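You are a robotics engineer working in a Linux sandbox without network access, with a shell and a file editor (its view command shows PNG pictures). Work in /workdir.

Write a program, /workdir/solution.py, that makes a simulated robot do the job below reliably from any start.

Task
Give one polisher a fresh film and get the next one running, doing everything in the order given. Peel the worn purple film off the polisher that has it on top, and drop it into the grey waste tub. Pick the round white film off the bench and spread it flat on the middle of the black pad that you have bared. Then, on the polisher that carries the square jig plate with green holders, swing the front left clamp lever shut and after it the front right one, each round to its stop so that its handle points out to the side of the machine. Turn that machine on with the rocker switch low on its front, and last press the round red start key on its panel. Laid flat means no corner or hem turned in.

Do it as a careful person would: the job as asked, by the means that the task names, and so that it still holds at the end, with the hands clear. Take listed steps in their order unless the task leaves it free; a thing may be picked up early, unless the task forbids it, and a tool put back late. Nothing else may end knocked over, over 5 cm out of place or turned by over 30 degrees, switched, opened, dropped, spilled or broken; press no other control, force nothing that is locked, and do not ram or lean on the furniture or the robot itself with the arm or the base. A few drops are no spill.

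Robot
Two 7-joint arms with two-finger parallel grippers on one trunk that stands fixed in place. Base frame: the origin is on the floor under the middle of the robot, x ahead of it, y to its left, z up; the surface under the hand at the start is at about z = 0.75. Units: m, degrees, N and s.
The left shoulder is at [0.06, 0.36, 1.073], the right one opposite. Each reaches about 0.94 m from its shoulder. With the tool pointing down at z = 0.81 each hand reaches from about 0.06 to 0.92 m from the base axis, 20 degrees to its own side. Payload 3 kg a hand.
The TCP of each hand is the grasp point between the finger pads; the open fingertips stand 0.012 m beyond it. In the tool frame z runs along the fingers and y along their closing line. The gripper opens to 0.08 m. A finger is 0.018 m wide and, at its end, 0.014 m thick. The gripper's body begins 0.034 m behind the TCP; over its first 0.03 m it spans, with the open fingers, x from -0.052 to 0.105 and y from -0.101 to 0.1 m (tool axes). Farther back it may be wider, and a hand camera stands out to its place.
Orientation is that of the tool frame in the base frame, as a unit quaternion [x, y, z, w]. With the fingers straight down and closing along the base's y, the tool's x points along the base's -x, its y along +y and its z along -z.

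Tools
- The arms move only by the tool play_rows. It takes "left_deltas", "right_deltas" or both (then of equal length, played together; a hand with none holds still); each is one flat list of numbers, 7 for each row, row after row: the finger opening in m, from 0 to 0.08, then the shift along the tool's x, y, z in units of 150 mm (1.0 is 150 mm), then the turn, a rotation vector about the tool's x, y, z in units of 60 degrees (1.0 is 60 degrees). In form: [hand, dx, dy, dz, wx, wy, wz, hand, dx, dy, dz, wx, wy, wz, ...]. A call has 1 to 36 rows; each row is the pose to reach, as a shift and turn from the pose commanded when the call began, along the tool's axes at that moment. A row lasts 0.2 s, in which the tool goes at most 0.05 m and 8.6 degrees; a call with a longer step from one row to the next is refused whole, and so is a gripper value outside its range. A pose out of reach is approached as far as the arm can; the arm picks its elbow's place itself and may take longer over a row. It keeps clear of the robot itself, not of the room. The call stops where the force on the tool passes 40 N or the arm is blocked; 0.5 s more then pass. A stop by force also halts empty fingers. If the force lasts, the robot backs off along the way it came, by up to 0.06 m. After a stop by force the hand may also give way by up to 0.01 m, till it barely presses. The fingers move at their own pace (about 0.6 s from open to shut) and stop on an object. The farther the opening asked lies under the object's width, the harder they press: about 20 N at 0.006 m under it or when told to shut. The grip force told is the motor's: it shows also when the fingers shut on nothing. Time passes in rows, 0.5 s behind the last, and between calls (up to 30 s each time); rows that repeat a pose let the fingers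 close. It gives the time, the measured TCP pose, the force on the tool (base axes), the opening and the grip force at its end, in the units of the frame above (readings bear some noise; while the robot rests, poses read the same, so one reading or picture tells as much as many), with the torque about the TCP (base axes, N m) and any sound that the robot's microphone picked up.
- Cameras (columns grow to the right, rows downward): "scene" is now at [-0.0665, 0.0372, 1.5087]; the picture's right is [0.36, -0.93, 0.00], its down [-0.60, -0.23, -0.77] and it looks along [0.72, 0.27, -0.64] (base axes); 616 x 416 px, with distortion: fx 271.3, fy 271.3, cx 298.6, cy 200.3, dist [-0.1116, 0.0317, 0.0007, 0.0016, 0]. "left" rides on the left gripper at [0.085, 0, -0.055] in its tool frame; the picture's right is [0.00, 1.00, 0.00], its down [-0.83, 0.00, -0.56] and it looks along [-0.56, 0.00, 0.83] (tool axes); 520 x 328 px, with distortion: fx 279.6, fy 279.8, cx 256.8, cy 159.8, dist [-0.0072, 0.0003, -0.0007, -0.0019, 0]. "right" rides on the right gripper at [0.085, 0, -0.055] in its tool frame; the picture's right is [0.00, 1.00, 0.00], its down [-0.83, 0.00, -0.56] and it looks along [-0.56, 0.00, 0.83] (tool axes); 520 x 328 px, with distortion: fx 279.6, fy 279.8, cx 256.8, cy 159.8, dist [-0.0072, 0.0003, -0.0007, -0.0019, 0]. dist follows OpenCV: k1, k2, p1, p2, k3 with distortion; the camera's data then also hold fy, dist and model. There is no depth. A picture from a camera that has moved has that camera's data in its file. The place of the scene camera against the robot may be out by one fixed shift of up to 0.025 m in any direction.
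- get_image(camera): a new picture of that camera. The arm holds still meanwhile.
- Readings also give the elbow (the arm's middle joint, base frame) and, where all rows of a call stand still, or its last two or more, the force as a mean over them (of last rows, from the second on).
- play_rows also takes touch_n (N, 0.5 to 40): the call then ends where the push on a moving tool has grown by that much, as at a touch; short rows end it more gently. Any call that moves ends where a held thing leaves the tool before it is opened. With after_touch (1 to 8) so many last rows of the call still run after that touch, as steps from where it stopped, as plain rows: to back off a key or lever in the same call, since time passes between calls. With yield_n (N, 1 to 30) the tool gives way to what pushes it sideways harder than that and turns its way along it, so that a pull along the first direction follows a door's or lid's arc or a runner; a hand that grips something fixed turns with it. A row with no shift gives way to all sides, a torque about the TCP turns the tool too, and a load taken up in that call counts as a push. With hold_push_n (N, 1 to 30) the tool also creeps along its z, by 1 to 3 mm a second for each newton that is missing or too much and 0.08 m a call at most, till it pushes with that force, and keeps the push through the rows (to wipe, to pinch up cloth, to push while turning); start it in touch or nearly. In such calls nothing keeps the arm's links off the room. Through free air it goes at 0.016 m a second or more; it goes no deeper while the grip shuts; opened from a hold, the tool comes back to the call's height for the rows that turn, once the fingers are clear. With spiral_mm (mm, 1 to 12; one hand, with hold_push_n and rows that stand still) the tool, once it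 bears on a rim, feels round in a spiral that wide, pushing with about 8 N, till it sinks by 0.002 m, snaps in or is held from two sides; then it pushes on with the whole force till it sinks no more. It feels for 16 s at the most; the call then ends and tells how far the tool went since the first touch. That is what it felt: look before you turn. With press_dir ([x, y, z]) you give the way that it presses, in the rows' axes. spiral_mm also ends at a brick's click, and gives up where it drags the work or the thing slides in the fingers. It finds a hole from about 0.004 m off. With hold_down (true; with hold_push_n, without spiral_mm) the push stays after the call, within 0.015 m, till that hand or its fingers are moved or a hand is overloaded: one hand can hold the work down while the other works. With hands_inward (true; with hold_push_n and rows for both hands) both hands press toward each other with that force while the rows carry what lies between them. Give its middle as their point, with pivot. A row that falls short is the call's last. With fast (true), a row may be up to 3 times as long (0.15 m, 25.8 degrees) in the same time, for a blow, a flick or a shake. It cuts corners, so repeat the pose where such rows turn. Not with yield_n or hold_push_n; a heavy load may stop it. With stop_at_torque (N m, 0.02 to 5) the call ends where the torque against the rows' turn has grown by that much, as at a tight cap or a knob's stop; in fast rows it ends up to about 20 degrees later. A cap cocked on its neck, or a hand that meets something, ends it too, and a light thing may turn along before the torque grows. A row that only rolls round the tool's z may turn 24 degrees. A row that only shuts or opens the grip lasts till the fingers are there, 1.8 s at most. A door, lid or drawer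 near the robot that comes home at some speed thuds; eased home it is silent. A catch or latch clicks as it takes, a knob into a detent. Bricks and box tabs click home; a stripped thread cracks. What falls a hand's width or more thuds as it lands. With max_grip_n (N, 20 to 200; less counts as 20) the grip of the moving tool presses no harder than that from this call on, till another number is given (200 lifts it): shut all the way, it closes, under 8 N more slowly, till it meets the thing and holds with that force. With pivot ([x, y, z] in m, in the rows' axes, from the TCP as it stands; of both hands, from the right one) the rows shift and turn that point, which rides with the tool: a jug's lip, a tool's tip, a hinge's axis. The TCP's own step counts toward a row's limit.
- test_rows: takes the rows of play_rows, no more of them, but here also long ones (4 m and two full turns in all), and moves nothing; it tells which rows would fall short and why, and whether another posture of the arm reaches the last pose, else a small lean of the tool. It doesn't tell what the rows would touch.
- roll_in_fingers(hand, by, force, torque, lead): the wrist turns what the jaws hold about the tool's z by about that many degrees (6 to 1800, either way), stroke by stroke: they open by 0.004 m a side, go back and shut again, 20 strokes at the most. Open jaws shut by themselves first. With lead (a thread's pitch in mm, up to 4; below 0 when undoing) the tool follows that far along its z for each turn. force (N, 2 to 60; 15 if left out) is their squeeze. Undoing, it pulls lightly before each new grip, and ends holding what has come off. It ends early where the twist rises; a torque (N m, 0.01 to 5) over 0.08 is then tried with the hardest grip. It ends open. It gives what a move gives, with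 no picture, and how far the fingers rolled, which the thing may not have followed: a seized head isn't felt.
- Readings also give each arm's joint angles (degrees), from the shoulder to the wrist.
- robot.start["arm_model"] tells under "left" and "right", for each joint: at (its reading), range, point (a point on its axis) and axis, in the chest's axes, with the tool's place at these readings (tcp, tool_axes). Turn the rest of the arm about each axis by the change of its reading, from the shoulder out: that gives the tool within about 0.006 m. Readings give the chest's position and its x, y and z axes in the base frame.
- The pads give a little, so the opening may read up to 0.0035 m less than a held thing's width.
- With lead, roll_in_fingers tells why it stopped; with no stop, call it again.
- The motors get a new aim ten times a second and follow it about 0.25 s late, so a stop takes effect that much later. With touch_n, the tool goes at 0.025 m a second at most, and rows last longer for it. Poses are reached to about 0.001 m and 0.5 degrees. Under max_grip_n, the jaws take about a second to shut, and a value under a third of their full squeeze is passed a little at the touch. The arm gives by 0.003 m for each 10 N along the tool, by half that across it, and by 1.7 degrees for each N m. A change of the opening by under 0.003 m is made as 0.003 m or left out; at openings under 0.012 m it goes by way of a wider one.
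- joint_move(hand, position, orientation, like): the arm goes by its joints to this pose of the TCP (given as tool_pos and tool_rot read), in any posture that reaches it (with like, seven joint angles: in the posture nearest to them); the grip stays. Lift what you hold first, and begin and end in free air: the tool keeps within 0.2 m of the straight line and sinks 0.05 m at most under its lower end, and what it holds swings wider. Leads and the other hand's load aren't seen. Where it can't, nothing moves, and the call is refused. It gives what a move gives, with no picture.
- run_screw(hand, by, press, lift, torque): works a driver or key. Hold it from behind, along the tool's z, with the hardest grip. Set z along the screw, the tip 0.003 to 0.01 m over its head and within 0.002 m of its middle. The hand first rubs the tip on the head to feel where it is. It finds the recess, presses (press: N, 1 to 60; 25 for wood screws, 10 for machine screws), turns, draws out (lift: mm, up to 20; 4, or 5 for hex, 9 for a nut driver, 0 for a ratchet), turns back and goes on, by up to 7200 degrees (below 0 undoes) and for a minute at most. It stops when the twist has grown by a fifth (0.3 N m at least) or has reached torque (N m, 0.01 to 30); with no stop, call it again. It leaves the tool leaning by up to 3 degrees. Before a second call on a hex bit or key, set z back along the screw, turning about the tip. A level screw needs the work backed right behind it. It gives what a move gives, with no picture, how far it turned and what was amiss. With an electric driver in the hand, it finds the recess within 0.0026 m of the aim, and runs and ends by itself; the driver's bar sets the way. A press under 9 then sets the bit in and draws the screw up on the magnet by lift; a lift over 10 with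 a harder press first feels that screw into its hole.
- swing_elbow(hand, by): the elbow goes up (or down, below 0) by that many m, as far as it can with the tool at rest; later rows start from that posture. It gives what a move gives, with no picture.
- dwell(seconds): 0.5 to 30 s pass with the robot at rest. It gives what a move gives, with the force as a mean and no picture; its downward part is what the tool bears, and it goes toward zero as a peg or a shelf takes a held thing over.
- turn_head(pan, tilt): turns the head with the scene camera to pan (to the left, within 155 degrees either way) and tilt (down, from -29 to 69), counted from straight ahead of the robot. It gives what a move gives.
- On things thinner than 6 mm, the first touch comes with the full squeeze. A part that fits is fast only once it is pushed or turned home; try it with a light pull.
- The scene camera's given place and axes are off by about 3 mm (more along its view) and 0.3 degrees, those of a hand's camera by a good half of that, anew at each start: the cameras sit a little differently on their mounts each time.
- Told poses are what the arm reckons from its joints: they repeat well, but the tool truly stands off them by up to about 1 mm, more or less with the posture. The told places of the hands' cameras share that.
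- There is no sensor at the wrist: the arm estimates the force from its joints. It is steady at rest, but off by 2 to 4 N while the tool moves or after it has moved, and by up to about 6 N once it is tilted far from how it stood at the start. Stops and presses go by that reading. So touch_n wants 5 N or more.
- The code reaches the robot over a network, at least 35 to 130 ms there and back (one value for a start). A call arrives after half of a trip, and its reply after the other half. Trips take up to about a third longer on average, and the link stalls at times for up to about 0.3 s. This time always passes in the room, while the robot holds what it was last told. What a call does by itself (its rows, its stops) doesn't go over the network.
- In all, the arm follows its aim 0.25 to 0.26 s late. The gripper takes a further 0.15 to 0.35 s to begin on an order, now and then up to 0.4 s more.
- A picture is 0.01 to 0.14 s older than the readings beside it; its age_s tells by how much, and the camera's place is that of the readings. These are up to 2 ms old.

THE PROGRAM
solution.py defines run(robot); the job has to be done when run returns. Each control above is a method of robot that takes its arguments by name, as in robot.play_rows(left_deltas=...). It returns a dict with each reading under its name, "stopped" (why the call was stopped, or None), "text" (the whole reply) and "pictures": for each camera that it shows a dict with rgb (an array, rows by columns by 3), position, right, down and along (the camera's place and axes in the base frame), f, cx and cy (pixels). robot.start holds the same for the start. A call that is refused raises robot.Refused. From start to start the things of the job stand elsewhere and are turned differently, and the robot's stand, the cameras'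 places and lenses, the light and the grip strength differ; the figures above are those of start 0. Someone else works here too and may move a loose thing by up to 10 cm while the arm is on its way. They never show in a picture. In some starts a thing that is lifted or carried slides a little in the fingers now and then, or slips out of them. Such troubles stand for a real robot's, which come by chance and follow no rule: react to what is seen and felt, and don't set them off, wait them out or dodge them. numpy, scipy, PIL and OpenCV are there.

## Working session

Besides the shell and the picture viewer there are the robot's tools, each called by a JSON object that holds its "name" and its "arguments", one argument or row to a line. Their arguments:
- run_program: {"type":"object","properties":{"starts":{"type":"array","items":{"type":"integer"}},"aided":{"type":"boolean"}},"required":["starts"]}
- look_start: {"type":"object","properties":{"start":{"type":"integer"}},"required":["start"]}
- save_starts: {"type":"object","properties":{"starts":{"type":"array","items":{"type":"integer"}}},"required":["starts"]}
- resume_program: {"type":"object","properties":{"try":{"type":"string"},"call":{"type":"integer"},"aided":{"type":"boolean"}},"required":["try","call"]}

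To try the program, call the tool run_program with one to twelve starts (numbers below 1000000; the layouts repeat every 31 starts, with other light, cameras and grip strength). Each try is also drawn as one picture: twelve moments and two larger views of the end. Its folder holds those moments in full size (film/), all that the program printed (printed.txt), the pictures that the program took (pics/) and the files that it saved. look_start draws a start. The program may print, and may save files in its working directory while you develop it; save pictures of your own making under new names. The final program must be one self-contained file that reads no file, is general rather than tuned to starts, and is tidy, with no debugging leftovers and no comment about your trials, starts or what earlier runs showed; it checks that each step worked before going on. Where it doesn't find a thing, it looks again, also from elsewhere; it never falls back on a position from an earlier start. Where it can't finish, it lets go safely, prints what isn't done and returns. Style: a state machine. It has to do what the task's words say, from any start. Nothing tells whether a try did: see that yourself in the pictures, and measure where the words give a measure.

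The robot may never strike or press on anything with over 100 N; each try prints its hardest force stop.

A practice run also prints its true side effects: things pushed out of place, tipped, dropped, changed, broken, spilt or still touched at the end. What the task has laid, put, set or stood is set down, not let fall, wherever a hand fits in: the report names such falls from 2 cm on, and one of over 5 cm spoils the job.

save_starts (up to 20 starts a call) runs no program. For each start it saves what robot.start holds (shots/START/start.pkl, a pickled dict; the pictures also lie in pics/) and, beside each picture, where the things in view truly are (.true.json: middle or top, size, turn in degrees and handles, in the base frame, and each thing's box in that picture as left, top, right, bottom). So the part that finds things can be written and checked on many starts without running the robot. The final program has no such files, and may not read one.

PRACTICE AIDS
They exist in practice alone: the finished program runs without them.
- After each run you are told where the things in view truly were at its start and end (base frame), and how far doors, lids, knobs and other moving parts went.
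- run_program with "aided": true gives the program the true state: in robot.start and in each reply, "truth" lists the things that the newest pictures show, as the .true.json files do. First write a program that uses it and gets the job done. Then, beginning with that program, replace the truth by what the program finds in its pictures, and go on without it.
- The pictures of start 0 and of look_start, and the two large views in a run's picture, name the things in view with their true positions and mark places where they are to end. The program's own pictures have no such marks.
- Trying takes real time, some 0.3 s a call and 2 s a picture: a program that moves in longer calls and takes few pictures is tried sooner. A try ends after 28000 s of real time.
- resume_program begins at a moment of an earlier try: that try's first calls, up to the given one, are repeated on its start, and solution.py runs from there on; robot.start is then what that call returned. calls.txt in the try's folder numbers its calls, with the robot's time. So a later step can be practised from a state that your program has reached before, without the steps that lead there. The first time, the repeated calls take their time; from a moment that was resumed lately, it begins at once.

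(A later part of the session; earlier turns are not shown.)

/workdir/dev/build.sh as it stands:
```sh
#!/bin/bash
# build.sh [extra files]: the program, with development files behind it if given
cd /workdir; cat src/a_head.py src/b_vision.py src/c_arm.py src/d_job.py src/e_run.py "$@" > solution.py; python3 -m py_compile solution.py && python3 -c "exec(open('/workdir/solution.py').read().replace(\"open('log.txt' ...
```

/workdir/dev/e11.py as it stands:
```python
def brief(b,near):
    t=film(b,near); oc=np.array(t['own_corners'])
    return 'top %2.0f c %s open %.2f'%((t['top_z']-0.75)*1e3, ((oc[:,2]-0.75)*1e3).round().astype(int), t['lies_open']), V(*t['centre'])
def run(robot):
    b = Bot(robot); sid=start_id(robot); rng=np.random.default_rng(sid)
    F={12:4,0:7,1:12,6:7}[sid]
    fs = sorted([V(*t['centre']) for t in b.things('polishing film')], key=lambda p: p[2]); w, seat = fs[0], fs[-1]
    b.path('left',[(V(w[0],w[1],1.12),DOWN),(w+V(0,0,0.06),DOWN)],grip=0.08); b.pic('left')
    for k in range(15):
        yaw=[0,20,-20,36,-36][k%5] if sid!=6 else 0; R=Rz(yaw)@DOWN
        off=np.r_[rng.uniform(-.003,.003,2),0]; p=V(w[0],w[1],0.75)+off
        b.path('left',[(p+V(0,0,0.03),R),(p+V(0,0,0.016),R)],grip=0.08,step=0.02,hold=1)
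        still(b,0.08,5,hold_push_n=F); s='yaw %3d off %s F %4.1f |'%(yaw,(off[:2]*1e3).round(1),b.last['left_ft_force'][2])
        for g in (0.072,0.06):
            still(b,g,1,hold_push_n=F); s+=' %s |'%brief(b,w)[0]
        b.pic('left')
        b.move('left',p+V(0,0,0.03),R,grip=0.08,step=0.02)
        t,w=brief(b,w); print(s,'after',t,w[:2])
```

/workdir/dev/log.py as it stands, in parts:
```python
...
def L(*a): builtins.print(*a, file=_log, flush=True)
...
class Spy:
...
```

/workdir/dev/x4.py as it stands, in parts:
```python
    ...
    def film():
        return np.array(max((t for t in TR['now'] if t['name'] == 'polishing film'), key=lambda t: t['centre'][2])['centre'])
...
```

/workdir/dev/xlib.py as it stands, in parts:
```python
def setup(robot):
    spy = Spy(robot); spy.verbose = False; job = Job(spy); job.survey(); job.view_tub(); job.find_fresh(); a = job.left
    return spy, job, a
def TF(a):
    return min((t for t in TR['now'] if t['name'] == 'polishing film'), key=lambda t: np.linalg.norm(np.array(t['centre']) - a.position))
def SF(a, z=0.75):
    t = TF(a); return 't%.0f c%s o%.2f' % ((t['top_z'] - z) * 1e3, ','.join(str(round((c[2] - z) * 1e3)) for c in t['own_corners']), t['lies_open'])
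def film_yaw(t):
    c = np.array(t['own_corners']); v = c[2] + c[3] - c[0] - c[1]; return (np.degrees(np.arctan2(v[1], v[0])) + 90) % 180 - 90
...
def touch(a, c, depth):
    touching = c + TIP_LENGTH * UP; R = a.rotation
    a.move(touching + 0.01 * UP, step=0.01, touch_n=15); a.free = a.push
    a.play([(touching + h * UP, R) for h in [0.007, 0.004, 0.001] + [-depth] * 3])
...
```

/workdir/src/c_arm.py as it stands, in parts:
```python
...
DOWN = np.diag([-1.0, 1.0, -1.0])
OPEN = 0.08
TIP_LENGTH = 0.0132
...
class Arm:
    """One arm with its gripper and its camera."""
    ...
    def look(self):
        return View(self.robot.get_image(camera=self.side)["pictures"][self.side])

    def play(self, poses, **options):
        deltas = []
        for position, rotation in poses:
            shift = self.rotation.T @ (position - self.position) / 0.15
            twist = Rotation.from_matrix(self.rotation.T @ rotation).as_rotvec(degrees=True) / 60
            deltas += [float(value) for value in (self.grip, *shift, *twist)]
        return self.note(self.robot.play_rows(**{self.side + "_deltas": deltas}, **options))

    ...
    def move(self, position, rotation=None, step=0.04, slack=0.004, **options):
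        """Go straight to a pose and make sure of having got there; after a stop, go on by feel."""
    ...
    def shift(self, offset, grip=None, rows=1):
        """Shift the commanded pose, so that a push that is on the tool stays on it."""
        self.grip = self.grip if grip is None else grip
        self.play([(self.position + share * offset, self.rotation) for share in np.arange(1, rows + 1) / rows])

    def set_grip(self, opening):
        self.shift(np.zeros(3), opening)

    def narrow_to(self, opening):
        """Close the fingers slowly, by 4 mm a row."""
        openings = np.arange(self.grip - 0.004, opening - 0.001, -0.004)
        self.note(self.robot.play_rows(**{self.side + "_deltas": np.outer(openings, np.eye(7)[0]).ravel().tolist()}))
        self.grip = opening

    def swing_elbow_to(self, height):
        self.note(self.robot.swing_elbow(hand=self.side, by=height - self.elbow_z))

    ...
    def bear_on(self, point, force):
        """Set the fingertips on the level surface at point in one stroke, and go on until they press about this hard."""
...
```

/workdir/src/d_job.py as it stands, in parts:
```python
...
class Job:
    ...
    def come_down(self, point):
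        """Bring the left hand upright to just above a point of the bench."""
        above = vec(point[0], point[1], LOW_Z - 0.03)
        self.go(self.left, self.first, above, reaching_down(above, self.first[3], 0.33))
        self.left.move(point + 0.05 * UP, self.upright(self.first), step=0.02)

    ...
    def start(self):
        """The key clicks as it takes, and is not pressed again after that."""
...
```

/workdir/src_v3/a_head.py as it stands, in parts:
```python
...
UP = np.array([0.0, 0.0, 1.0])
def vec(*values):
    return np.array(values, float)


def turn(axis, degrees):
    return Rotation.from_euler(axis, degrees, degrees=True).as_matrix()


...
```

```bash
cd /workdir; for n in 4 5 6 7; do echo "--- e$n"; sed -n '5,$p' dev/e$n.py | cut -c1-220; done; ls runs | head -20
```

```text
--- e4
    b = Bot(robot)
    seat = V(0.762, 0.419, 1.019); w = V(0.49,0.4,0.75)
    b.move('left', w+V(-0.02,0.02,0.1), DOWN, grip=0.08); b.pic('left'); films(b,'a')
    b.path('left', [(V(0.47,0.4,1.12),DOWN),(seat+V(0,0,0.08),DOWN)]); b.pic('left'); films(b,'b')
    p, R = look_pose(seat+V(-0.02,0,0.02), 0.2, pitch=-35); b.path('left', [(seat+V(-0.05,0,0.13),R),(p, R)]); b.pic('left'); films(b,'b')
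    b.note(robot.dwell(seconds=20)); b.pic('left'); films(b,'c')
--- e5
    print('   ', tag, t['centre'], 'top', t['top_z'], t['own_corners'], t['lies_open'])
def pinch(b, c, inside, gap, F, yaw, shut, tag=''):
    R = Rz(yaw) @ DOWN
    p = c + V(0,0,0) + (V(-1,0,0) if yaw == 0 and inside[0]=='t' else V(0,1,0))*(0.0635-inside[1])
    b.move('left', p+V(0,0,0.04), R, grip=gap, hold=2)
    b.move('left', p+V(0,0,0.016), R, step=0.012)
    b.move('left', None, None, hold=6, hold_push_n=F)
    b.show('left', tag+' pressed')
    b.move('left', None, None, grip=shut, hold=2, hold_push_n=F); b.show('left', tag+' shut')
    films(b, tag, c)
    b.pic('left')
    b.move('left', p+V(0,0,0.06), R, step=0.008)
    b.pic('left'); films(b, tag+' up', c); b.show('left')
    b.move('left', p+V(0,0,0.02), R, step=0.008)
    b.move('left', None, None, grip=0.04, hold=3)
    b.move('left', p+V(0,0,0.05), R, step=0.012)
    b.move('left', c+V(0,0,0.08), DOWN, grip=0.08, hold=5); b.pic('left'); films(b, tag+' after', c)
VAR = {0:(('t',0.008),0.02,8,0,0.0), 1:(('t',0.005),0.03,8,0,0.0), 4:(('r',0.0045),0.015,8,0,0.0), 6:(('r',0.0085),0.023,8,0,0.0), 7:(('t',0.012),0.04,8,0,0.008), 9:(('t',0.0635),0.05,12,0,0.008)}
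def run(robot):
    b = Bot(robot)
    v = VAR[start_id(robot)]; print(v)
    fs = sorted([V(*t['centre']) for t in b.things('polishing film')], key=lambda p: p[2]); w, seat = fs[0], fs[-1]
    b.path('left', [(V(w[0]-0.02,w[1],1.12),DOWN),(w+V(0,0,0.06),DOWN)])
    pinch(b, w, *v, tag='W')
--- e6
    print('   ', tag, t['centre'], 'top', t['top_z'], [c[2] for c in t['own_corners']], t['lies_open'])
    return V(*t['centre'])
def pinch(b, c, gap, F, shut, tag=''):
    R = DOWN
    p = c.copy(); p[2]=0.75
    b.move('left', p+V(0,0,0.04), R, grip=gap, hold=2)
    b.move('left', p+V(0,0,0.016), R, step=0.012)
    b.move('left', None, None, hold=6, hold_push_n=F)
    b.move('left', None, None, grip=shut, hold=1, hold_push_n=F); b.show('left', tag+' shut')
    films(b, tag, c)
    b.pic('left')
    b.move('left', p+V(0,0,0.09), R, step=0.008, hold=4)
    b.pic('left'); films(b, tag+' up', c)
    b.move('left', p+V(0,0,0.016), R, step=0.008); films(b, tag+' down', c)
    b.move('left', None, None, grip=0.08, hold=3); films(b, tag+' open', c)
    b.move('left', p+V(0,0,0.08), DOWN, step=0.012, hold=5); b.pic('left'); return films(b, tag+' after', c)
def run(robot):
    b = Bot(robot)
    fs = sorted([V(*t['centre']) for t in b.things('polishing film')], key=lambda p: p[2]); w, seat = fs[0], fs[-1]
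    b.path('left', [(V(w[0]-0.04,w[1],1.12),DOWN),(w+V(0,0,0.06),DOWN)])
    for gap, shut in [(0.08,0.04),(0.08,0.03),(0.08,0.022),(0.06,0.016)]:
        w = pinch(b, w, gap, 8, shut, tag='%.3f>%.3f'%(gap,shut))
--- e7
    print('   ', tag, t['centre'], 'top', t['top_z'], [c[2] for c in t['own_corners']], t['lies_open'], 'gap', b.last['left_finger_gap'], b.last['left_gripper_force'], 'z', b.last['left_tool_pos'][2], b.last['left_ft_for
    return V(*t['centre'])
def pinch(b, c, F, shuts, tag=''):
    R = DOWN
    p = c.copy(); p[2]=0.75
    b.move('left', p+V(0,0,0.04), R, grip=0.08, hold=2)
    b.move('left', p+V(0,0,0.016), R, step=0.012)
    b.move('left', None, None, hold=6, hold_push_n=F)
    for shut in shuts:
        b.move('left', None, None, grip=shut, hold=0, hold_push_n=F)
        films(b, tag, c)
        b.pic('left')
    b.move('left', p+V(0,0,0.06), R, step=0.004, hold=2)
    b.pic('left'); films(b, tag+' up', c)
    b.move('left', p+V(0,0,0.03), R, step=0.008); films(b, tag+' down', c)
    b.move('left', None, None, grip=0.08, hold=1); films(b, tag+' open', c)
    b.move('left', p+V(0,0,0.08), DOWN, step=0.012, hold=2); b.pic('left'); return films(b, tag+' after', c)
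def run(robot):
    b = Bot(robot)
    fs = sorted([V(*t['centre']) for t in b.things('polishing film')], key=lambda p: p[2]); w, seat = fs[0], fs[-1]
    b.path('left', [(V(w[0]-0.04,w[1],1.12),DOWN),(w+V(0,0,0.06),DOWN)])
    for shuts in [(0.075,0.068),(0.072,0.06),(0.066,0.053)]:
        w = pinch(b, w, 4, shuts, tag=str(shuts))
003_start0
004_start0
005_start0
006_start0
007_start0
007_start1
007_start4
007_start6
007_start7
007_start9
008_start12
009_start12
010_start12
011_start6
012_start0
012_start2
012_start22
013_start0
013_start1
013_start12
```

```bash
cd /workdir; sed -n '112,118p' runs/033_start95/calls.txt | cut -c1-150; cat > dev/x12.py <<'E'
def run(robot):
    spy = Spy(robot); spy.verbose = False; a = Arm(spy, 'left'); Z = 1.019; seat = vec(0.612, 0.419, Z)
    def S(tag): L('X', tag, 'F%.0f' % a.push, 'z%.1f' % ((a.position[2] - Z - TIP_LENGTH) * 1e3), 'd', ((np.array(TF(a)['centre']) - seat)[:2] * 1e3).round(), SF(a, Z))
    def view():
        a.grip = OPEN; a.move(seat + vec(-0.03, 0, 0.125), DOWN); a.look()
    view(); S('begin')
    def spread(off, yaw, force, g0=0.012):
        c = np.array(TF(a)['centre']); c[2] = Z; p = c + turn('z', yaw) @ vec(*off, 0); a.grip = g0
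        a.move(p + 0.06 * UP, turn('z', yaw) @ DOWN, step=0.02); a.move(p + 0.025 * UP, step=0.01); a.bear_on(p, force); S(' pressed')
        a.set_grip(0.04); a.set_grip(OPEN); S(' spread'); a.shift(0.04 * UP, rows=4); S('lifted %s yaw %d' % (off, yaw))
    spread((0, 0), 0, 10); view()
    spread((0.03, 0), 0, 10); spread((-0.03, 0), 0, 10); view()
    spread((0, 0), 60, 10); spread((0, 0), -60, 10); view()
    spread((0, 0), 0, 20); view()
E
dev/build.sh dev/log.py dev/xlib.py dev/x12.py
```

```text
112 170.0 s play_rows
113 171.2 s play_rows
114 172.4 s play_rows
115 173.6 s play_rows
116 174.6 s play_rows
117 174.7 s get_image
118 176.7 s play_rows
built
```

{"name": "resume_program", "arguments": {
  "try": "033_start95",
  "call": 116,
  "aided": true
}}

```text
start 95: the program ran to its end; ended at 249 s after 52 calls; force stops 0; side effects: none; picture: runs/034_start95/film.png
truly, at the start (base frame, m): polishing film middle [0.612, 0.419, 1.019], its own corners [[0.567, 0.464, 1.019], [0.567, 0.374, 1.019], [0.657, 0.374, 1.019], [0.657, 0.464, 1.019]], 100% lying open; waste water tub middle [0.309, 0.083, 0.8], turned 88.0 degrees; polishing film middle [0.34, 0.4, 0.75], its own corners [[0.295, 0.445, 0.75], [0.295, 0.355, 0.75], [0.385, 0.355, 0.75], [0.385, 0.445, 0.75]], 100% lying open; first polisher pad seat top [0.612, 0.419, 1.019], turned -90.0 degrees; front left clamp lever middle [0.508, 0.014, 1.043], turned to 115.0 degrees (shut 0.0, open 115.0); front right clamp lever middle [0.502, -0.162, 1.043], turned to 115.0 degrees (shut 0.0, open 115.0); mains switch middle [0.439, -0.152, 0.785], turned to -12.0 degrees (shut -12.0, open 12.0); start key middle [0.459, -0.125, 0.87], slid to -0.0 (shut 0.0, open 0.001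); back right clamp lever middle [0.701, -0.181, 1.043], turned to 0.0 degrees (shut 0.0, open 115.0); front right clamp lever middle [0.497, 0.324, 1.043], turned to 112.0 degrees (shut 0.0, open 115.0); green-holder polishing jig middle [0.611, -0.073, 1.029], turned -91.0 degrees; back left clamp lever middle [0.708, 0.034, 1.043], turned to 0.0 degrees (shut 0.0, open 115.0); back right clamp lever middle [0.713, 0.325, 1.043], turned to 115.0 degrees (shut 0.0, open 115.0); rubber polishing pad middle [0.612, 0.419, 1.016], turned -90.0 degrees; platen middle [0.612, 0.419, 1.008], turned to -0.0 degrees (shut 0.0, open 360.0); front left clamp lever middle [0.501, 0.501, 1.043], turned to 115.0 degrees (shut 0.0, open 115.0)
truly, at the end (base frame, m): polishing film middle [0.31, 0.087, 0.772], its own corners [[0.251, 0.072, 0.777], [0.321, 0.027, 0.773], [0.365, 0.101, 0.754], [0.298, 0.144, 0.758]], 96% lying open; waste water tub middle [0.309, 0.083, 0.8], turned 88.0 degrees; polishing film middle [0.636, 0.456, 1.024], its own corners [[0.592, 0.498, 1.028], [0.597, 0.409, 1.032], [0.683, 0.415, 1.028], [0.671, 0.503, 1.034]], 100% lying open; first polisher pad seat top [0.612, 0.419, 1.019], turned -90.0 degrees; front left clamp lever middle [0.508, 0.014, 1.043], turned to 115.0 degrees (shut 0.0, open 115.0); front right clamp lever middle [0.502, -0.162, 1.043], turned to 115.0 degrees (shut 0.0, open 115.0); mains switch middle [0.439, -0.152, 0.785], turned to -12.0 degrees (shut -12.0, open 12.0); start key middle [0.459, -0.125, 0.87], slid to -0.0 (shut 0.0, open 0.001); rubber polishing pad middle [0.613, 0.419, 1.016], turned -90.0 degrees; platen middle [0.612, 0.419, 1.008], turned to 0.0 degrees (shut 0.0, open 360.0); front left clamp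 lever middle [0.501, 0.501, 1.043], turned to 115.0 degrees (shut 0.0, open 115.0); front right clamp lever middle [0.497, 0.324, 1.043], turned to 112.0 degrees (shut 0.0, open 115.0); back left clamp lever middle [0.711, 0.502, 1.043], turned to 115.0 degrees (shut 0.0, open 115.0); back right clamp lever middle [0.713, 0.325, 1.043], turned to 115.0 degrees (shut 0.0, open 115.0); first fibre polisher middle [0.58, 0.416, 0.912], turned -90.0 degrees; down key middle [0.454, 0.429, 0.87], slid to -0.0 (shut 0.0, open 0.001)
truly, parts that move: front left clamp lever turns from 0 (shut) to 115 (open) degrees: 115 at the start, 115 to 115 on the way, 115 at the end; front right clamp lever turns from 0 (shut) to 115 (open) degrees: 115 at the start, 115 to 115 on the way, 115 at the end; mains switch turns from -12 (shut) to 12 (open) degrees: -12 at the start, -12 to -12 on the way, -12 at the end; start key slides from 0 (shut) to 1 (open) mm: -0 at the start, -0 to -0 on the way, -0 at the end; back right clamp lever turns from 0 (shut) to 115 (open) degrees: 0 at the start, 0 to 0 on the way, 0 at the end; front right clamp lever turns from 0 (shut) to 115 (open) degrees: 112 at the start, 112 to 112 on the way, 112 at the end; back left clamp lever turns from 0 (shut) to 115 (open) degrees: 0 at the start, 0 to 115 on the way, 115 at the end; back right clamp lever turns from 0 (shut) to 115 (open) degrees: 115 at the start, 115 to 115 on the way, 115 at the end
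```

```bash
cd /workdir; grep '^X' runs/034_start95/log.txt; ls runs/034_start95/pics; cat dev/mont.py
```

```text
X begin F2 z112.4 d [-7. -8.] t42 c7,-1,14,32 o0.88
X  pressed F14 z0.2 d [-7. -9.] t38 c6,11,19,27 o0.90
X  spread F4 z0.5 d [ -6. -13.] t29 c7,5,13,26 o0.97
X lifted (0, 0) yaw 0 F-1 z34.6 d [ -6. -12.] t24 c9,3,11,21 o1.00
X  pressed F13 z-0.1 d [  0. -11.] t58 c39,35,5,3 o0.81
X  spread F3 z0.0 d [  1. -12.] t60 c49,29,0,0 o0.80
X lifted (0.03, 0) yaw 0 F1 z34.3 d [ -7. -11.] t27 c18,8,17,16 o0.99
X  pressed F16 z0.2 d [ -8. -12.] t41 c7,2,17,38 o0.95
X  spread F3 z0.4 d [ -8. -11.] t35 c0,0,22,28 o0.97
X lifted (-0.03, 0) yaw 0 F-0 z35.3 d [ -6. -10.] t25 c12,7,17,20 o1.00
X  pressed F14 z0.3 d [ -6. -10.] t27 c9,7,6,25 o1.00
X  spread F4 z0.4 d [ -5. -10.] t23 c3,10,1,23 o1.00
X lifted (0, 0) yaw 60 F0 z34.9 d [ -5. -10.] t28 c9,9,10,23 o1.00
X  pressed F13 z0.2 d [ -4. -10.] t22 c7,6,6,22 o1.00
X  spread F2 z0.3 d [23.  6.] t23 c20,7,8,21 o1.00
X lifted (0, 0) yaw -60 F0 z34.9 d [22.  7.] t29 c9,9,10,24 o0.99
X  pressed F24 z0.2 d [23.  7.] t29 c8,6,7,25 o0.99
X  spread F3 z0.7 d [25. 37.] t21 c10,13,10,13 o1.00
X lifted (0, 0) yaw 0 F0 z30.2 d [24. 37.] t21 c9,13,9,15 o1.00
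145_left.json
145_left.png
155_left.json
155_left.png
173_left.json
173_left.png
191_left.json
191_left.png
201_left.json
201_left.png
import sys, cv2, numpy as np
def mont(files,out,cols=3,scale=1.0,labels=None):
    ims=[cv2.imread(f) if isinstance(f,str) else f for f in files]
    ims=[cv2.resize(i,None,fx=scale,fy=scale,interpolation=cv2.INTER_CUBIC if scale>1 else cv2.INTER_AREA) for i in ims]
    h=max(i.shape[0] for i in ims); w=max(i.shape[1] for i in ims)
    rows=(len(ims)+cols-1)//cols
    M=np.zeros((rows*h,cols*w,3),np.uint8)
    for k,i in enumerate(ims):
        r,c=divmod(k,cols); M[r*h:r*h+i.shape[0],c*w:c*w+i.shape[1]]=i
        lab=labels[k] if labels else (files[k][-28:] if isinstance(files[k],str) else str(k))
        cv2.putText(M,lab,(c*w+3,r*h+14),cv2.FONT_HERSHEY_SIMPLEX,0.45,(0,255,255),1)
    cv2.imwrite(out,M)
if __name__=='__main__':
    mont(sys.argv[4:],sys.argv[1],int(sys.argv[2]),float(sys.argv[3]))
```

```bash
cd /workdir; python3 dev/mont.py dev/m1.png 3 1.0 runs/034_start95/pics/*_left.png runs/033_start98/pics/$(ls runs/033_start98/pics | grep left.png | sed -n 10p); ls runs/033_start98/pics | grep png | tr '\n' ' '
```

```text
000_left.png 000_right.png 000_scene.png 005_left.png 008_left.png 021_left.png 023_left.png 031_left.png 033_left.png 037_left.png 049_left.png 062_left.png 069_right.png 092_left.png 100_left.png 
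```

View /workdir/dev/m1.png

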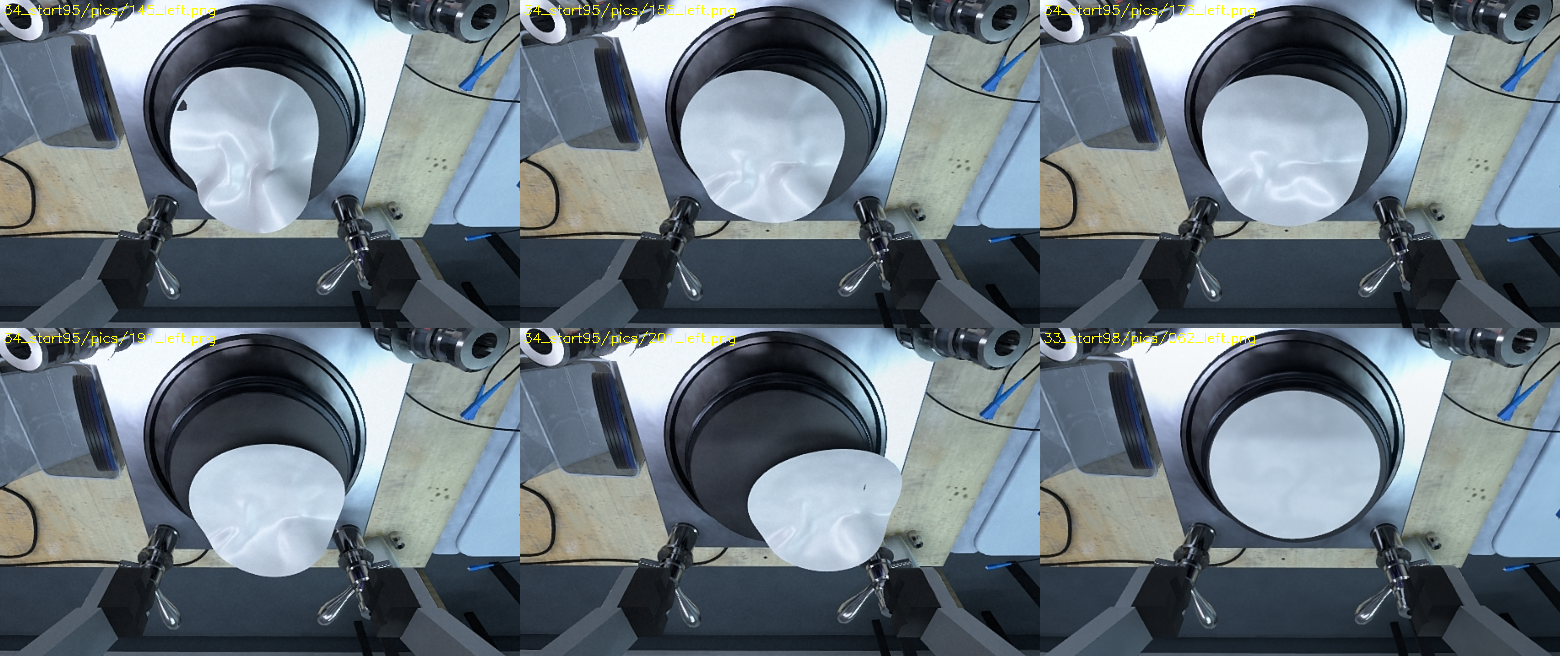

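```bash
cd /workdir; sed -n '3,$p' dev/x8.py | cut -c1-250; echo; sed -n '3,$p' dev/x9.py | cut -c1-250; echo; sed -n '5,$p' dev/e11.py | cut -c1-200; python3 -c "import mujoco" 2>&1 | tail -1; stat -c '%y %n' runs/032_start*/log.txt runs/032_start*/film.png runs/033_start*/film.png | cut -c12-19,36-
```

```text
    sid = {(0.49, 0.4): 0, (0.49, 0.45): 1, (0.54, 0.4): 2, (0.44, 0.45): 3}[tuple(round(v, 2) for v in job.film[:2].tolist())]
    open0 = (0.08, 0.07, 0.06, 0.05)[sid]
    def T():
        return min((t for t in TR['now'] if t['name'] == 'polishing film'), key=lambda t: np.linalg.norm(np.array(t['centre']) - a.position))
    def S(): t = T(); return 'z%.0f top%.0f c%s o%.2f' % ((t['centre'][2] - 0.75) * 1e3, (t['top_z'] - 0.75) * 1e3, [round((c[2] - t['centre'][2]) * 1e3) for c in t['own_corners']], t['lies_open'])
    home = job.film.copy(); job.come_down(home); a.look()
    for d, more in ((0.012, 0.011), (0.017, 0.011), (0.022, 0.011), (0.022, 0.018), (0.028, 0.011), (0.034, 0.011)):
        if open0 - d - more < 0.012: break
        c = np.array(T()['centre']); c[2] = 0.75
        a.grip = open0; a.move(c + 0.04 * UP); job.touch_film(c, 4)
        n = int(np.ceil(d / 0.013))
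        for k in range(1, n + 1): a.set_grip(open0 - d * k / n)
        s = S(); a.shift(0.006 * UP, open0 - d - more); s += ' | ' + S()
        a.move(c + 0.05 * UP, step=0.01); s += ' | ' + S()
        a.move(c + vec(0, 0, 0.13)); a.move(c + vec(-0.03, -0.1, 0.15)); a.move(home + 0.13 * UP); s += ' | ' + S()
        a.move(home + 0.04 * UP, step=0.012); a.set_grip(min(OPEN, a.grip + 0.018)); a.set_grip(OPEN); a.move(home + 0.06 * UP); a.look()
        L('X', open0, d, more, s, '| END', S())

    def T():
        return min((t for t in TR['now'] if t['name'] == 'polishing film'), key=lambda t: np.linalg.norm(np.array(t['centre']) - a.position))
    def S(): t = T(); return 't%.0f c%s o%.2f' % ((t['top_z'] - 0.75) * 1e3, ','.join(str(round((c[2] - 0.75) * 1e3)) for c in t['own_corners']), t['lies_open'])
    home = job.film.copy(); job.come_down(home); a.look()
    a.move(home + 0.033 * UP); a.swing_elbow_to(1.12); L('X', [int(q) for q in spy.last['left_joint angles']])
    for depth, off in ((0.001, (0, 0)), (0.001, (0.003, 0)), (0.001, (0, 0.003)), (0.0015, (0, 0)), (0.002, (0, 0)), (0.002, (-0.004, 0.003)), (0.003, (0, 0))):
        c = np.array(T()['centre']) + vec(*off, 0); c[2] = 0.75
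        a.grip = OPEN; R = job.upright(job.first); touching = c + TIP_LENGTH * UP
        a.move(touching + 0.01 * UP, R, step=0.01, touch_n=15); free = a.push; tq = np.array(spy.last['left_ft_torque'])
        r = a.play([(touching + h * UP, R) for h in [0.007, 0.004, 0.001] + [-depth] * 3])
        s = 'z%.1f F %.1f/%.1f' % ((a.position[2] - touching[2]) * 1e3, r.get('left_mean force', [0, 0, 99])[2] - free, a.push - free)
        r = a.play([(a.position, a.rotation)] * 3); s += ' %.1f/%.1f' % (r.get('left_mean force', [0, 0, 99])[2] - free, a.push - free)
        s += ' tilt %s tq %s' % (Rotation.from_matrix(a.rotation @ R.T).as_rotvec(degrees=True)[:2].round(2), (np.array(r['left_ft_torque']) - tq)[:2].round(2))
        s += ' | ' + S()
        for g in (0.068, 0.054): a.set_grip(g); s += ' | F%.0f ' % (a.push - free) + S()
        a.shift(0.006 * UP, 0.039); a.move(c + 0.04 * UP, R, step=0.01); s += ' | UP ' + S()
        a.move(home + 0.036 * UP, step=0.012); a.set_grip(0.057); a.set_grip(OPEN); a.look()
        L('X', depth, off, s, '| END', S())

    b = Bot(robot); sid=start_id(robot); rng=np.random.default_rng(sid)
    F={12:4,0:7,1:12,6:7}[sid]
    fs = sorted([V(*t['centre']) for t in b.things('polishing film')], key=lambda p: p[2]); w, seat = fs[0], fs[-1]
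    b.path('left',[(V(w[0],w[1],1.12),DOWN),(w+V(0,0,0.06),DOWN)],grip=0.08); b.pic('left')
    for k in range(15):
        yaw=[0,20,-20,36,-36][k%5] if sid!=6 else 0; R=Rz(yaw)@DOWN
        off=np.r_[rng.uniform(-.003,.003,2),0]; p=V(w[0],w[1],0.75)+off
        b.path('left',[(p+V(0,0,0.03),R),(p+V(0,0,0.016),R)],grip=0.08,step=0.02,hold=1)
        still(b,0.08,5,hold_push_n=F); s='yaw %3d off %s F %4.1f |'%(yaw,(off[:2]*1e3).round(1),b.last['left_ft_force'][2])
        for g in (0.072,0.06):
            still(b,g,1,hold_push_n=F); s+=' %s |'%brief(b,w)[0]
        b.pic('left')
        b.move('left',p+V(0,0,0.03),R,grip=0.08,step=0.02)
        t,w=brief(b,w); print(s,'after',t,w[:2])
09:59:31 runs/032_start63/log.txt
10:00:31 runs/032_start66/log.txt
09:51:27 runs/032_start70/log.txt
09:49:01 runs/032_start71/log.txt
09:47:58 runs/032_start90/log.txt
00:00:00 runs/032_start63/film.png
00:00:00 runs/032_start66/film.png
00:00:00 runs/032_start70/film.png
00:00:00 runs/032_start71/film.png
00:00:00 runs/032_start90/film.png
00:00:00 runs/033_start104/film.png
00:00:00 runs/033_start105/film.png
00:00:00 runs/033_start106/film.png
00:00:00 runs/033_start113/film.png
00:00:00 runs/033_start115/film.png
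00:00:00 runs/033_start95/film.png
00:00:00 runs/033_start98/film.png
00:00:00 runs/033_start99/film.png
```

```bash
cd /workdir; cat > dev/x13.py <<'E'
import json
def run(robot):
    spy, job, a = setup(robot)
    home = job.film.copy(); job.come_down(home); a.look(); rng = np.random.default_rng(int(abs(spy.start['left_tool_pos'][1]) * 1e4) + int(home[0] * 1e6))
    a.move(home + 0.033 * UP); a.swing_elbow_to(1.12)
    for n in range(70):
        t = TF(a); before = t['top_z'] - 0.75
        if before > 0.008: break
        if np.linalg.norm((np.array(t['centre']) - home)[:2]) > 0.012:
            c = np.array(t['centre']); c[2] = 0.75; a.grip = 0.06; a.move(c + 0.025 * UP, DOWN); touch(a, c, 0.001); a.shift(home - c, rows=8); a.shift(0.01 * UP, rows=2); t = TF(a)
        yaw = film_yaw(t)
        if abs(yaw) > 15: break
        off = vec(rng.uniform(-0.024, 0.014), rng.uniform(-0.004, 0.004), 0); c = np.array(t['centre']) + turn('z', yaw) @ off; c[2] = 0.75
        open0 = float(rng.choice([0.08, 0.072, 0.064])); depth = float(rng.choice([0.0007, 0.0015, 0.003]))
        R = turn('z', yaw) @ DOWN; a.grip = open0; a.move(c + 0.0235 * UP, R, step=0.02); free = a.push; touching = c + TIP_LENGTH * UP
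        r = a.play([(touching + h * UP, R) for h in [0.007, 0.004, 0.001] + [-depth] * 3]); F = r['left_mean force'][2] - free
        a.narrow_to(open0 - 0.012); t1 = TF(a); stop = spy.last['stopped']
        a.set_grip(open0); a.shift(0.01 * UP, rows=2); t2 = TF(a)
        if n % 10 == 9: a.look()
        L('X', json.dumps(dict(n=n, before=round(before * 1e3), dx=round(off[0] * 1e3, 1), dy=round(off[1] * 1e3, 1), g=round(open0 * 1e3), depth=depth * 1e3, F=round(F, 1), top=round((t1['top_z'] - 0.75) * 1e3),
              c=[round((p[2] - 0.75) * 1e3) for p in t1['own_corners']], after=round((t2['top_z'] - 0.75) * 1e3), stop=bool(stop))))
E
dev/build.sh dev/log.py dev/xlib.py dev/x13.py
```

```text
built
```

{"name": "run_program", "arguments": {
  "starts": [93,97,100,102],
  "aided": true
}}

```text
start 93: the program ran to its end; ended at 158 s after 110 calls; force stops 0; side effects: none; picture: runs/035_start93/film.png
truly, at the start (base frame, m): polishing film middle [0.762, 0.419, 1.019], its own corners [[0.717, 0.464, 1.019], [0.717, 0.374, 1.019], [0.807, 0.374, 1.019], [0.807, 0.464, 1.019]], 100% lying open; waste water tub middle [0.478, 0.047, 0.8], turned 105.0 degrees; polishing film middle [0.49, 0.4, 0.75], its own corners [[0.445, 0.445, 0.75], [0.445, 0.355, 0.75], [0.535, 0.355, 0.75], [0.535, 0.445, 0.75]], 100% lying open; first polisher pad seat top [0.762, 0.419, 1.019], turned -90.0 degrees; front left clamp lever middle [0.658, 0.014, 1.043], turned to 115.0 degrees (shut 0.0, open 115.0); front right clamp lever middle [0.652, -0.162, 1.043], turned to 115.0 degrees (shut 0.0, open 115.0); mains switch middle [0.589, -0.152, 0.785], turned to -12.0 degrees (shut -12.0, open 12.0); start key middle [0.609, -0.125, 0.87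], slid to -0.0 (shut 0.0, open 0.001); front right clamp lever middle [0.647, 0.324, 1.043], turned to 112.0 degrees (shut 0.0, open 115.0); green-holder polishing jig middle [0.761, -0.073, 1.029], turned -91.0 degrees; back right clamp lever middle [0.851, -0.181, 1.043], turned to 0.0 degrees (shut 0.0, open 115.0); front left clamp lever middle [0.651, 0.501, 1.043], turned to 115.0 degrees (shut 0.0, open 115.0); rubber polishing pad middle [0.762, 0.419, 1.016], turned -90.0 degrees; platen middle [0.762, 0.419, 1.008], turned to -0.0 degrees (shut 0.0, open 360.0); clear key middle [0.609, -0.103, 0.87], slid to -0.0 (shut 0.0, open 0.001); jog key middle [0.61, -0.08, 0.87], slid to -0.0 (shut 0.0, open 0.001)
truly, at the end (base frame, m): polishing film middle [0.762, 0.419, 1.019], its own corners [[0.717, 0.464, 1.019], [0.717, 0.374, 1.019], [0.807, 0.374, 1.019], [0.807, 0.464, 1.019]], 100% lying open; waste water tub middle [0.478, 0.047, 0.8], turned 105.0 degrees; polishing film middle [0.492, 0.402, 0.753], its own corners [[0.446, 0.444, 0.762], [0.45, 0.355, 0.755], [0.539, 0.36, 0.75], [0.534, 0.45, 0.751]], 100% lying open; first polisher pad seat top [0.762, 0.419, 1.019], turned -90.0 degrees; front left clamp lever middle [0.658, 0.014, 1.043], turned to 115.0 degrees (shut 0.0, open 115.0); front right clamp lever middle [0.652, -0.162, 1.043], turned to 115.0 degrees (shut 0.0, open 115.0); mains switch middle [0.589, -0.152, 0.785], turned to -12.0 degrees (shut -12.0, open 12.0); start key middle [0.609, -0.125, 0.87], slid to -0.0 (shut 0.0, open 0.001); first fibre polisher middle [0.73, 0.416, 0.912], turned -90.0 degrees; front right clamp lever middle [0.647, 0.324, 1.043], turned to 112.0 degrees (shut 0.0, open 115.0); front left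 clamp lever middle [0.651, 0.501, 1.043], turned to 115.0 degrees (shut 0.0, open 115.0); platen middle [0.762, 0.419, 1.008], turned to -0.0 degrees (shut 0.0, open 360.0); rubber polishing pad middle [0.762, 0.419, 1.016], turned -90.0 degrees; rubber polishing pad middle [0.798, 0.174, 0.815], turned -93.0 degrees; fibre connector middle [0.481, 0.8, 0.866], turned -177.0 degrees; clear plastic tub middle [0.795, 0.145, 0.787], turned -93.0 degrees
truly, parts that move: front left clamp lever turns from 0 (shut) to 115 (open) degrees: 115 at the start, 115 to 115 on the way, 115 at the end; front right clamp lever turns from 0 (shut) to 115 (open) degrees: 115 at the start, 115 to 115 on the way, 115 at the end; mains switch turns from -12 (shut) to 12 (open) degrees: -12 at the start, -12 to -12 on the way, -12 at the end; start key slides from 0 (shut) to 1 (open) mm: -0 at the start, -0 to -0 on the way, -0 at the end; front right clamp lever turns from 0 (shut) to 115 (open) degrees: 112 at the start, 112 to 112 on the way, 112 at the end; back right clamp lever turns from 0 (shut) to 115 (open) degrees: 0 at the start, 0 to 115 on the way, 115 at the end; front left clamp lever turns from 0 (shut) to 115 (open) degrees: 115 at the start, 115 to 115 on the way, 115 at the end; platen turns from 0 (shut) to 360 (open) degrees: -0 at the start, -0 to -0 on the way, -0 at the end

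start 97: the program ran to its end; ended at 586 s after 386 calls; force stops 0; side effects: none; picture: runs/035_start97/film.png
truly, at the start (base frame, m): polishing film middle [0.712, 0.419, 1.019], its own corners [[0.667, 0.464, 1.019], [0.667, 0.374, 1.019], [0.757, 0.374, 1.019], [0.757, 0.464, 1.019]], 100% lying open; waste water tub middle [0.403, 0.146, 0.8], turned -88.0 degrees; polishing film middle [0.44, 0.4, 0.75], its own corners [[0.395, 0.445, 0.75], [0.395, 0.355, 0.75], [0.485, 0.355, 0.75], [0.485, 0.445, 0.75]], 100% lying open; first polisher pad seat top [0.712, 0.419, 1.019], turned -90.0 degrees; front left clamp lever middle [0.608, 0.014, 1.043], turned to 115.0 degrees (shut 0.0, open 115.0); front right clamp lever middle [0.602, -0.162, 1.043], turned to 115.0 degrees (shut 0.0, open 115.0); mains switch middle [0.539, -0.152, 0.785], turned to -12.0 degrees (shut -12.0, open 12.0); start key middle [0.559, -0.125, 0.87], slid to -0.0 (shut 0.0, open 0.001); front right clamp lever middle [0.597, 0.324, 1.043], turned to 112.0 degrees (shut 0.0, open 115.0); green-holder polishing jig middle [0.711, -0.072, 1.029], turned -91.0 degrees; front left clamp lever middle [0.601, 0.501, 1.043], turned to 115.0 degrees (shut 0.0, open 115.0); back right clamp lever middle [0.801, -0.181, 1.043], turned to 0.0 degrees (shut 0.0, open 115.0)
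truly, at the end (base frame, m): polishing film middle [0.712, 0.419, 1.019], its own corners [[0.667, 0.464, 1.019], [0.667, 0.374, 1.019], [0.757, 0.374, 1.019], [0.757, 0.464, 1.019]], 100% lying open; waste water tub middle [0.403, 0.146, 0.8], turned -88.0 degrees; polishing film middle [0.443, 0.393, 0.751], its own corners [[0.394, 0.434, 0.75], [0.402, 0.345, 0.752], [0.491, 0.352, 0.75], [0.484, 0.441, 0.75]], 100% lying open; front left clamp lever middle [0.608, 0.014, 1.043], turned to 115.0 degrees (shut 0.0, open 115.0); front right clamp lever middle [0.602, -0.162, 1.043], turned to 115.0 degrees (shut 0.0, open 115.0); mains switch middle [0.539, -0.152, 0.785], turned to -12.0 degrees (shut -12.0, open 12.0); start key middle [0.559, -0.125, 0.87], slid to -0.0 (shut 0.0, open 0.001); first fibre polisher middle [0.68, 0.416, 0.912], turned -90.0 degrees; front left clamp lever middle [0.601, 0.501, 1.043], turned to 115.0 degrees (shut 0.0, open 115.0); clear plastic tub middle [0.745, 0.145, 0.787], turned -93.0 degrees; fibre connector middle [0.431, 0.8, 0.866], turned -177.0 degrees; bottle cap middle [0.66, -0.505, 0.902], turned -70.0 degrees; fibre connector middle [0.704, 0.706, 0.839], turned -119.0 degrees; cable tail middle [0.61, 0.773, 0.838]; fibre connector middle [0.518, 0.789, 0.93], turned -151.0 degrees; clear plastic bag middle [0.743, 0.089, 0.824]
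truly, parts that move: front left clamp lever turns from 0 (shut) to 115 (open) degrees: 115 at the start, 115 to 115 on the way, 115 at the end; front right clamp lever turns from 0 (shut) to 115 (open) degrees: 115 at the start, 115 to 115 on the way, 115 at the end; mains switch turns from -12 (shut) to 12 (open) degrees: -12 at the start, -12 to -12 on the way, -12 at the end; start key slides from 0 (shut) to 1 (open) mm: -0 at the start, -0 to -0 on the way, -0 at the end; front right clamp lever turns from 0 (shut) to 115 (open) degrees: 112 at the start, 112 to 112 on the way, 112 at the end; front left clamp lever turns from 0 (shut) to 115 (open) degrees: 115 at the start, 115 to 115 on the way, 115 at the end; back right clamp lever turns from 0 (shut) to 115 (open) degrees: 0 at the start, 0 to 0 on the way, 0 at the end; platen turns from 0 (shut) to 360 (open) degrees: -0 at the start, -0 to -0 on the way, -0 at the end

start 100: the program ran to its end; ended at 525 s after 377 calls; force stops 0; side effects: none; picture: runs/035_start100/film.png
truly, at the start (base frame, m): polishing film middle [0.712, 0.369, 1.019], its own corners [[0.667, 0.414, 1.019], [0.667, 0.324, 1.019], [0.757, 0.324, 1.019], [0.757, 0.414, 1.019]], 100% lying open; waste water tub middle [0.42, 0.086, 0.8], turned -10.0 degrees; polishing film middle [0.44, 0.35, 0.75], its own corners [[0.395, 0.395, 0.75], [0.395, 0.305, 0.75], [0.485, 0.305, 0.75], [0.485, 0.395, 0.75]], 100% lying open; first polisher pad seat top [0.712, 0.369, 1.019], turned -90.0 degrees; front left clamp lever middle [0.608, -0.036, 1.043], turned to 115.0 degrees (shut 0.0, open 115.0); front right clamp lever middle [0.602, -0.212, 1.043], turned to 115.0 degrees (shut 0.0, open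 115.0); mains switch middle [0.539, -0.202, 0.785], turned to -12.0 degrees (shut -12.0, open 12.0); start key middle [0.559, -0.175, 0.87], slid to -0.0 (shut 0.0, open 0.001); green-holder polishing jig middle [0.711, -0.123, 1.029], turned -91.0 degrees; front right clamp lever middle [0.597, 0.274, 1.043], turned to 112.0 degrees (shut 0.0, open 115.0); back right clamp lever middle [0.801, -0.231, 1.043], turned to 0.0 degrees (shut 0.0, open 115.0); front left clamp lever middle [0.601, 0.451, 1.043], turned to 115.0 degrees (shut 0.0, open 115.0); back left clamp lever middle [0.808, -0.016, 1.043], turned to 0.0 degrees (shut 0.0, open 115.0); clear key middle [0.559, -0.153, 0.87], slid to -0.0 (shut 0.0, open 0.001); jog key middle [0.56, -0.13, 0.87], slid to -0.0 (shut 0.0, open 0.001); down key middle [0.56, -0.108, 0.87], slid to -0.0 (shut 0.0, open 0.001)
truly, at the end (base frame, m): waste water tub middle [0.42, 0.086, 0.8], turned -10.0 degrees; polishing film middle [0.448, 0.355, 0.75], its own corners [[0.404, 0.4, 0.75], [0.403, 0.311, 0.751], [0.493, 0.31, 0.75], [0.493, 0.4, 0.75]], 100% lying open; front left clamp lever middle [0.608, -0.036, 1.043], turned to 115.0 degrees (shut 0.0, open 115.0); front right clamp lever middle [0.602, -0.212, 1.043], turned to 115.0 degrees (shut 0.0, open 115.0); mains switch middle [0.539, -0.202, 0.785], turned to -12.0 degrees (shut -12.0, open 12.0); start key middle [0.559, -0.175, 0.87], slid to -0.0 (shut 0.0, open 0.001); first fibre polisher middle [0.68, 0.366, 0.912], turned -90.0 degrees; bottle cap middle [0.563, 0.067, 0.902], turned -70.0 degrees; rubber polishing pad middle [0.748, 0.124, 0.815], turned -93.0 degrees; clear plastic tub middle [0.745, 0.095, 0.787], turned -93.0 degrees;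 fibre connector middle [0.431, 0.75, 0.866], turned -177.0 degrees; fibre connector middle [0.704, 0.656, 0.839], turned -119.0 degrees; cable tail middle [0.61, 0.723, 0.838]; bottle cap middle [0.66, -0.555, 0.902], turned -70.0 degrees; fibre connector middle [0.518, 0.739, 0.93], turned -151.0 degrees; clear plastic bag middle [0.743, 0.039, 0.824]
truly, parts that move: front left clamp lever turns from 0 (shut) to 115 (open) degrees: 115 at the start, 115 to 115 on the way, 115 at the end; front right clamp lever turns from 0 (shut) to 115 (open) degrees: 115 at the start, 115 to 115 on the way, 115 at the end; mains switch turns from -12 (shut) to 12 (open) degrees: -12 at the start, -12 to -12 on the way, -12 at the end; start key slides from 0 (shut) to 1 (open) mm: -0 at the start, -0 to -0 on the way, -0 at the end; front right clamp lever turns from 0 (shut) to 115 (open) degrees: 112 at the start, 112 to 112 on the way, 112 at the end; back right clamp lever turns from 0 (shut) to 115 (open) degrees: 0 at the start, 0 to 115 on the way, 115 at the end; front left clamp lever turns from 0 (shut) to 115 (open) degrees: 115 at the start, 115 to 115 on the way, 115 at the end; back left clamp lever turns from 0 (shut) to 115 (open) degrees: 0 at the start, 0 to 0 on the way, 0 at the end

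start 102: the program crashed; ended at 18 s after 16 calls; force stops 0; side effects: none; picture: runs/035_start102/film.png
truly, at the start (base frame, m): polishing film middle [0.712, 0.469, 1.019], its own corners [[0.667, 0.514, 1.019], [0.667, 0.424, 1.019], [0.757, 0.424, 1.019], [0.757, 0.514, 1.019]], 100% lying open; waste water tub middle [0.421, 0.17, 0.8], turned -6.0 degrees; polishing film middle [0.44, 0.45, 0.75], its own corners [[0.395, 0.495, 0.75], [0.395, 0.405, 0.75], [0.485, 0.405, 0.75], [0.485, 0.495, 0.75]], 100% lying open; first polisher pad seat top [0.712, 0.469, 1.019], turned -90.0 degrees; front left clamp lever middle [0.608, 0.064, 1.043], turned to 115.0 degrees (shut 0.0, open 115.0); front right clamp lever middle [0.602, -0.112, 1.043], turned to 115.0 degrees (shut 0.0, open 115.0); mains switch middle [0.539, -0.102, 0.785], turned to -12.0 degrees (shut -12.0, open 12.0); start key middle [0.559, -0.075, 0.87], slid to -0.0 (shut 0.0, open 0.001); front right clamp lever middle [0.597, 0.374, 1.043], turned to 112.0 degrees (shut 0.0, open 115.0); front left clamp lever middle [0.601, 0.551, 1.043], turned to 115.0 degrees (shut 0.0, open 115.0); green-holder polishing jig middle [0.711, -0.023, 1.029], turned -91.0 degrees; rubber polishing pad middle [0.712, 0.469, 1.016], turned -90.0 degrees; platen middle [0.712, 0.469, 1.008], turned to -0.0 degrees (shut 0.0, open 360.0); back right clamp lever middle [0.801, -0.131, 1.043], turned to 0.0 degrees (shut 0.0, open 115.0); back right clamp lever middle [0.813, 0.375, 1.043], turned to 115.0 degrees (shut 0.0, open 115.0)
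truly, at the end (base frame, m): polishing film middle [0.712, 0.469, 1.019], its own corners [[0.667, 0.514, 1.019], [0.667, 0.424, 1.019], [0.757, 0.424, 1.019], [0.757, 0.514, 1.019]], 100% lying open; waste water tub middle [0.421, 0.17, 0.8], turned -6.0 degrees; polishing film middle [0.44, 0.45, 0.75], its own corners [[0.395, 0.495, 0.75], [0.395, 0.405, 0.75], [0.485, 0.405, 0.75], [0.485, 0.495, 0.75]], 100% lying open; first polisher pad seat top [0.712, 0.469, 1.019], turned -90.0 degrees; front left clamp lever middle [0.608, 0.064, 1.043], turned to 115.0 degrees (shut 0.0, open 115.0); front right clamp lever middle [0.602, -0.112, 1.043], turned to 115.0 degrees (shut 0.0, open 115.0); mains switch middle [0.539, -0.102, 0.785], turned to -12.0 degrees (shut -12.0, open 12.0); start key middle [0.559, -0.075, 0.87], slid to -0.0 (shut 0.0, open 0.001); front left clamp lever middle [0.601, 0.551, 1.043], turned to 115.0 degrees (shut 0.0, open 115.0); cable tail middle [0.633, 0.841, 0.943]; bottle cap middle [0.66, -0.455, 0.902], turned -70.0 degrees; front right clamp lever middle [0.597, 0.374, 1.043], turned to 112.0 degrees (shut 0.0, open 115.0); front left clamp lever middle [0.767, -0.715, 1.043], turned to 115.0 degrees (shut 0.0, open 115.0); mode key middle [0.554, 0.523, 0.87], slid to -0.0 (shut 0.0, open 0.001); rubber polishing pad middle [0.712, 0.469, 1.016], turned -90.0 degrees
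truly, parts that move: front left clamp lever turns from 0 (shut) to 115 (open) degrees: 115 at the start, 115 to 115 on the way, 115 at the end; front right clamp lever turns from 0 (shut) to 115 (open) degrees: 115 at the start, 115 to 115 on the way, 115 at the end; mains switch turns from -12 (shut) to 12 (open) degrees: -12 at the start, -12 to -12 on the way, -12 at the end; start key slides from 0 (shut) to 1 (open) mm: -0 at the start, -0 to -0 on the way, -0 at the end; front right clamp lever turns from 0 (shut) to 115 (open) degrees: 112 at the start, 112 to 112 on the way, 112 at the end; front left clamp lever turns from 0 (shut) to 115 (open) degrees: 115 at the start, 115 to 115 on the way, 115 at the end; platen turns from 0 (shut) to 360 (open) degrees: -0 at the start, -0 to -0 on the way, -0 at the end; back right clamp lever turns from 0 (shut) to 115 (open) degrees: 0 at the start, 0 to 0 on the way, 0 at the end
Traceback (most recent call last):
  File "solution.py", line 871, in run
    spy, job, a = setup(robot)
                  ~~~~~^^^^^^^
  File "solution.py", line 835, in setup
    spy = Spy(robot); spy.verbose = False; job = Job(spy); job.survey(); job.view_tub(); job.find_fresh(); a = job.left
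                                                           ~~~~~~~~~~^^
  File "solution.py", line 826, in g
    L('STATE', name, 't=%.0f' % self.robot.last['clock']); r = f(self)
                                                               ~^^^^^^
  File "solution.py", line 649, in survey
    raise Trouble("the purple film or the green holders are not in sight")
<run_path>.Trouble: the purple film or the green holders are not in sight
```

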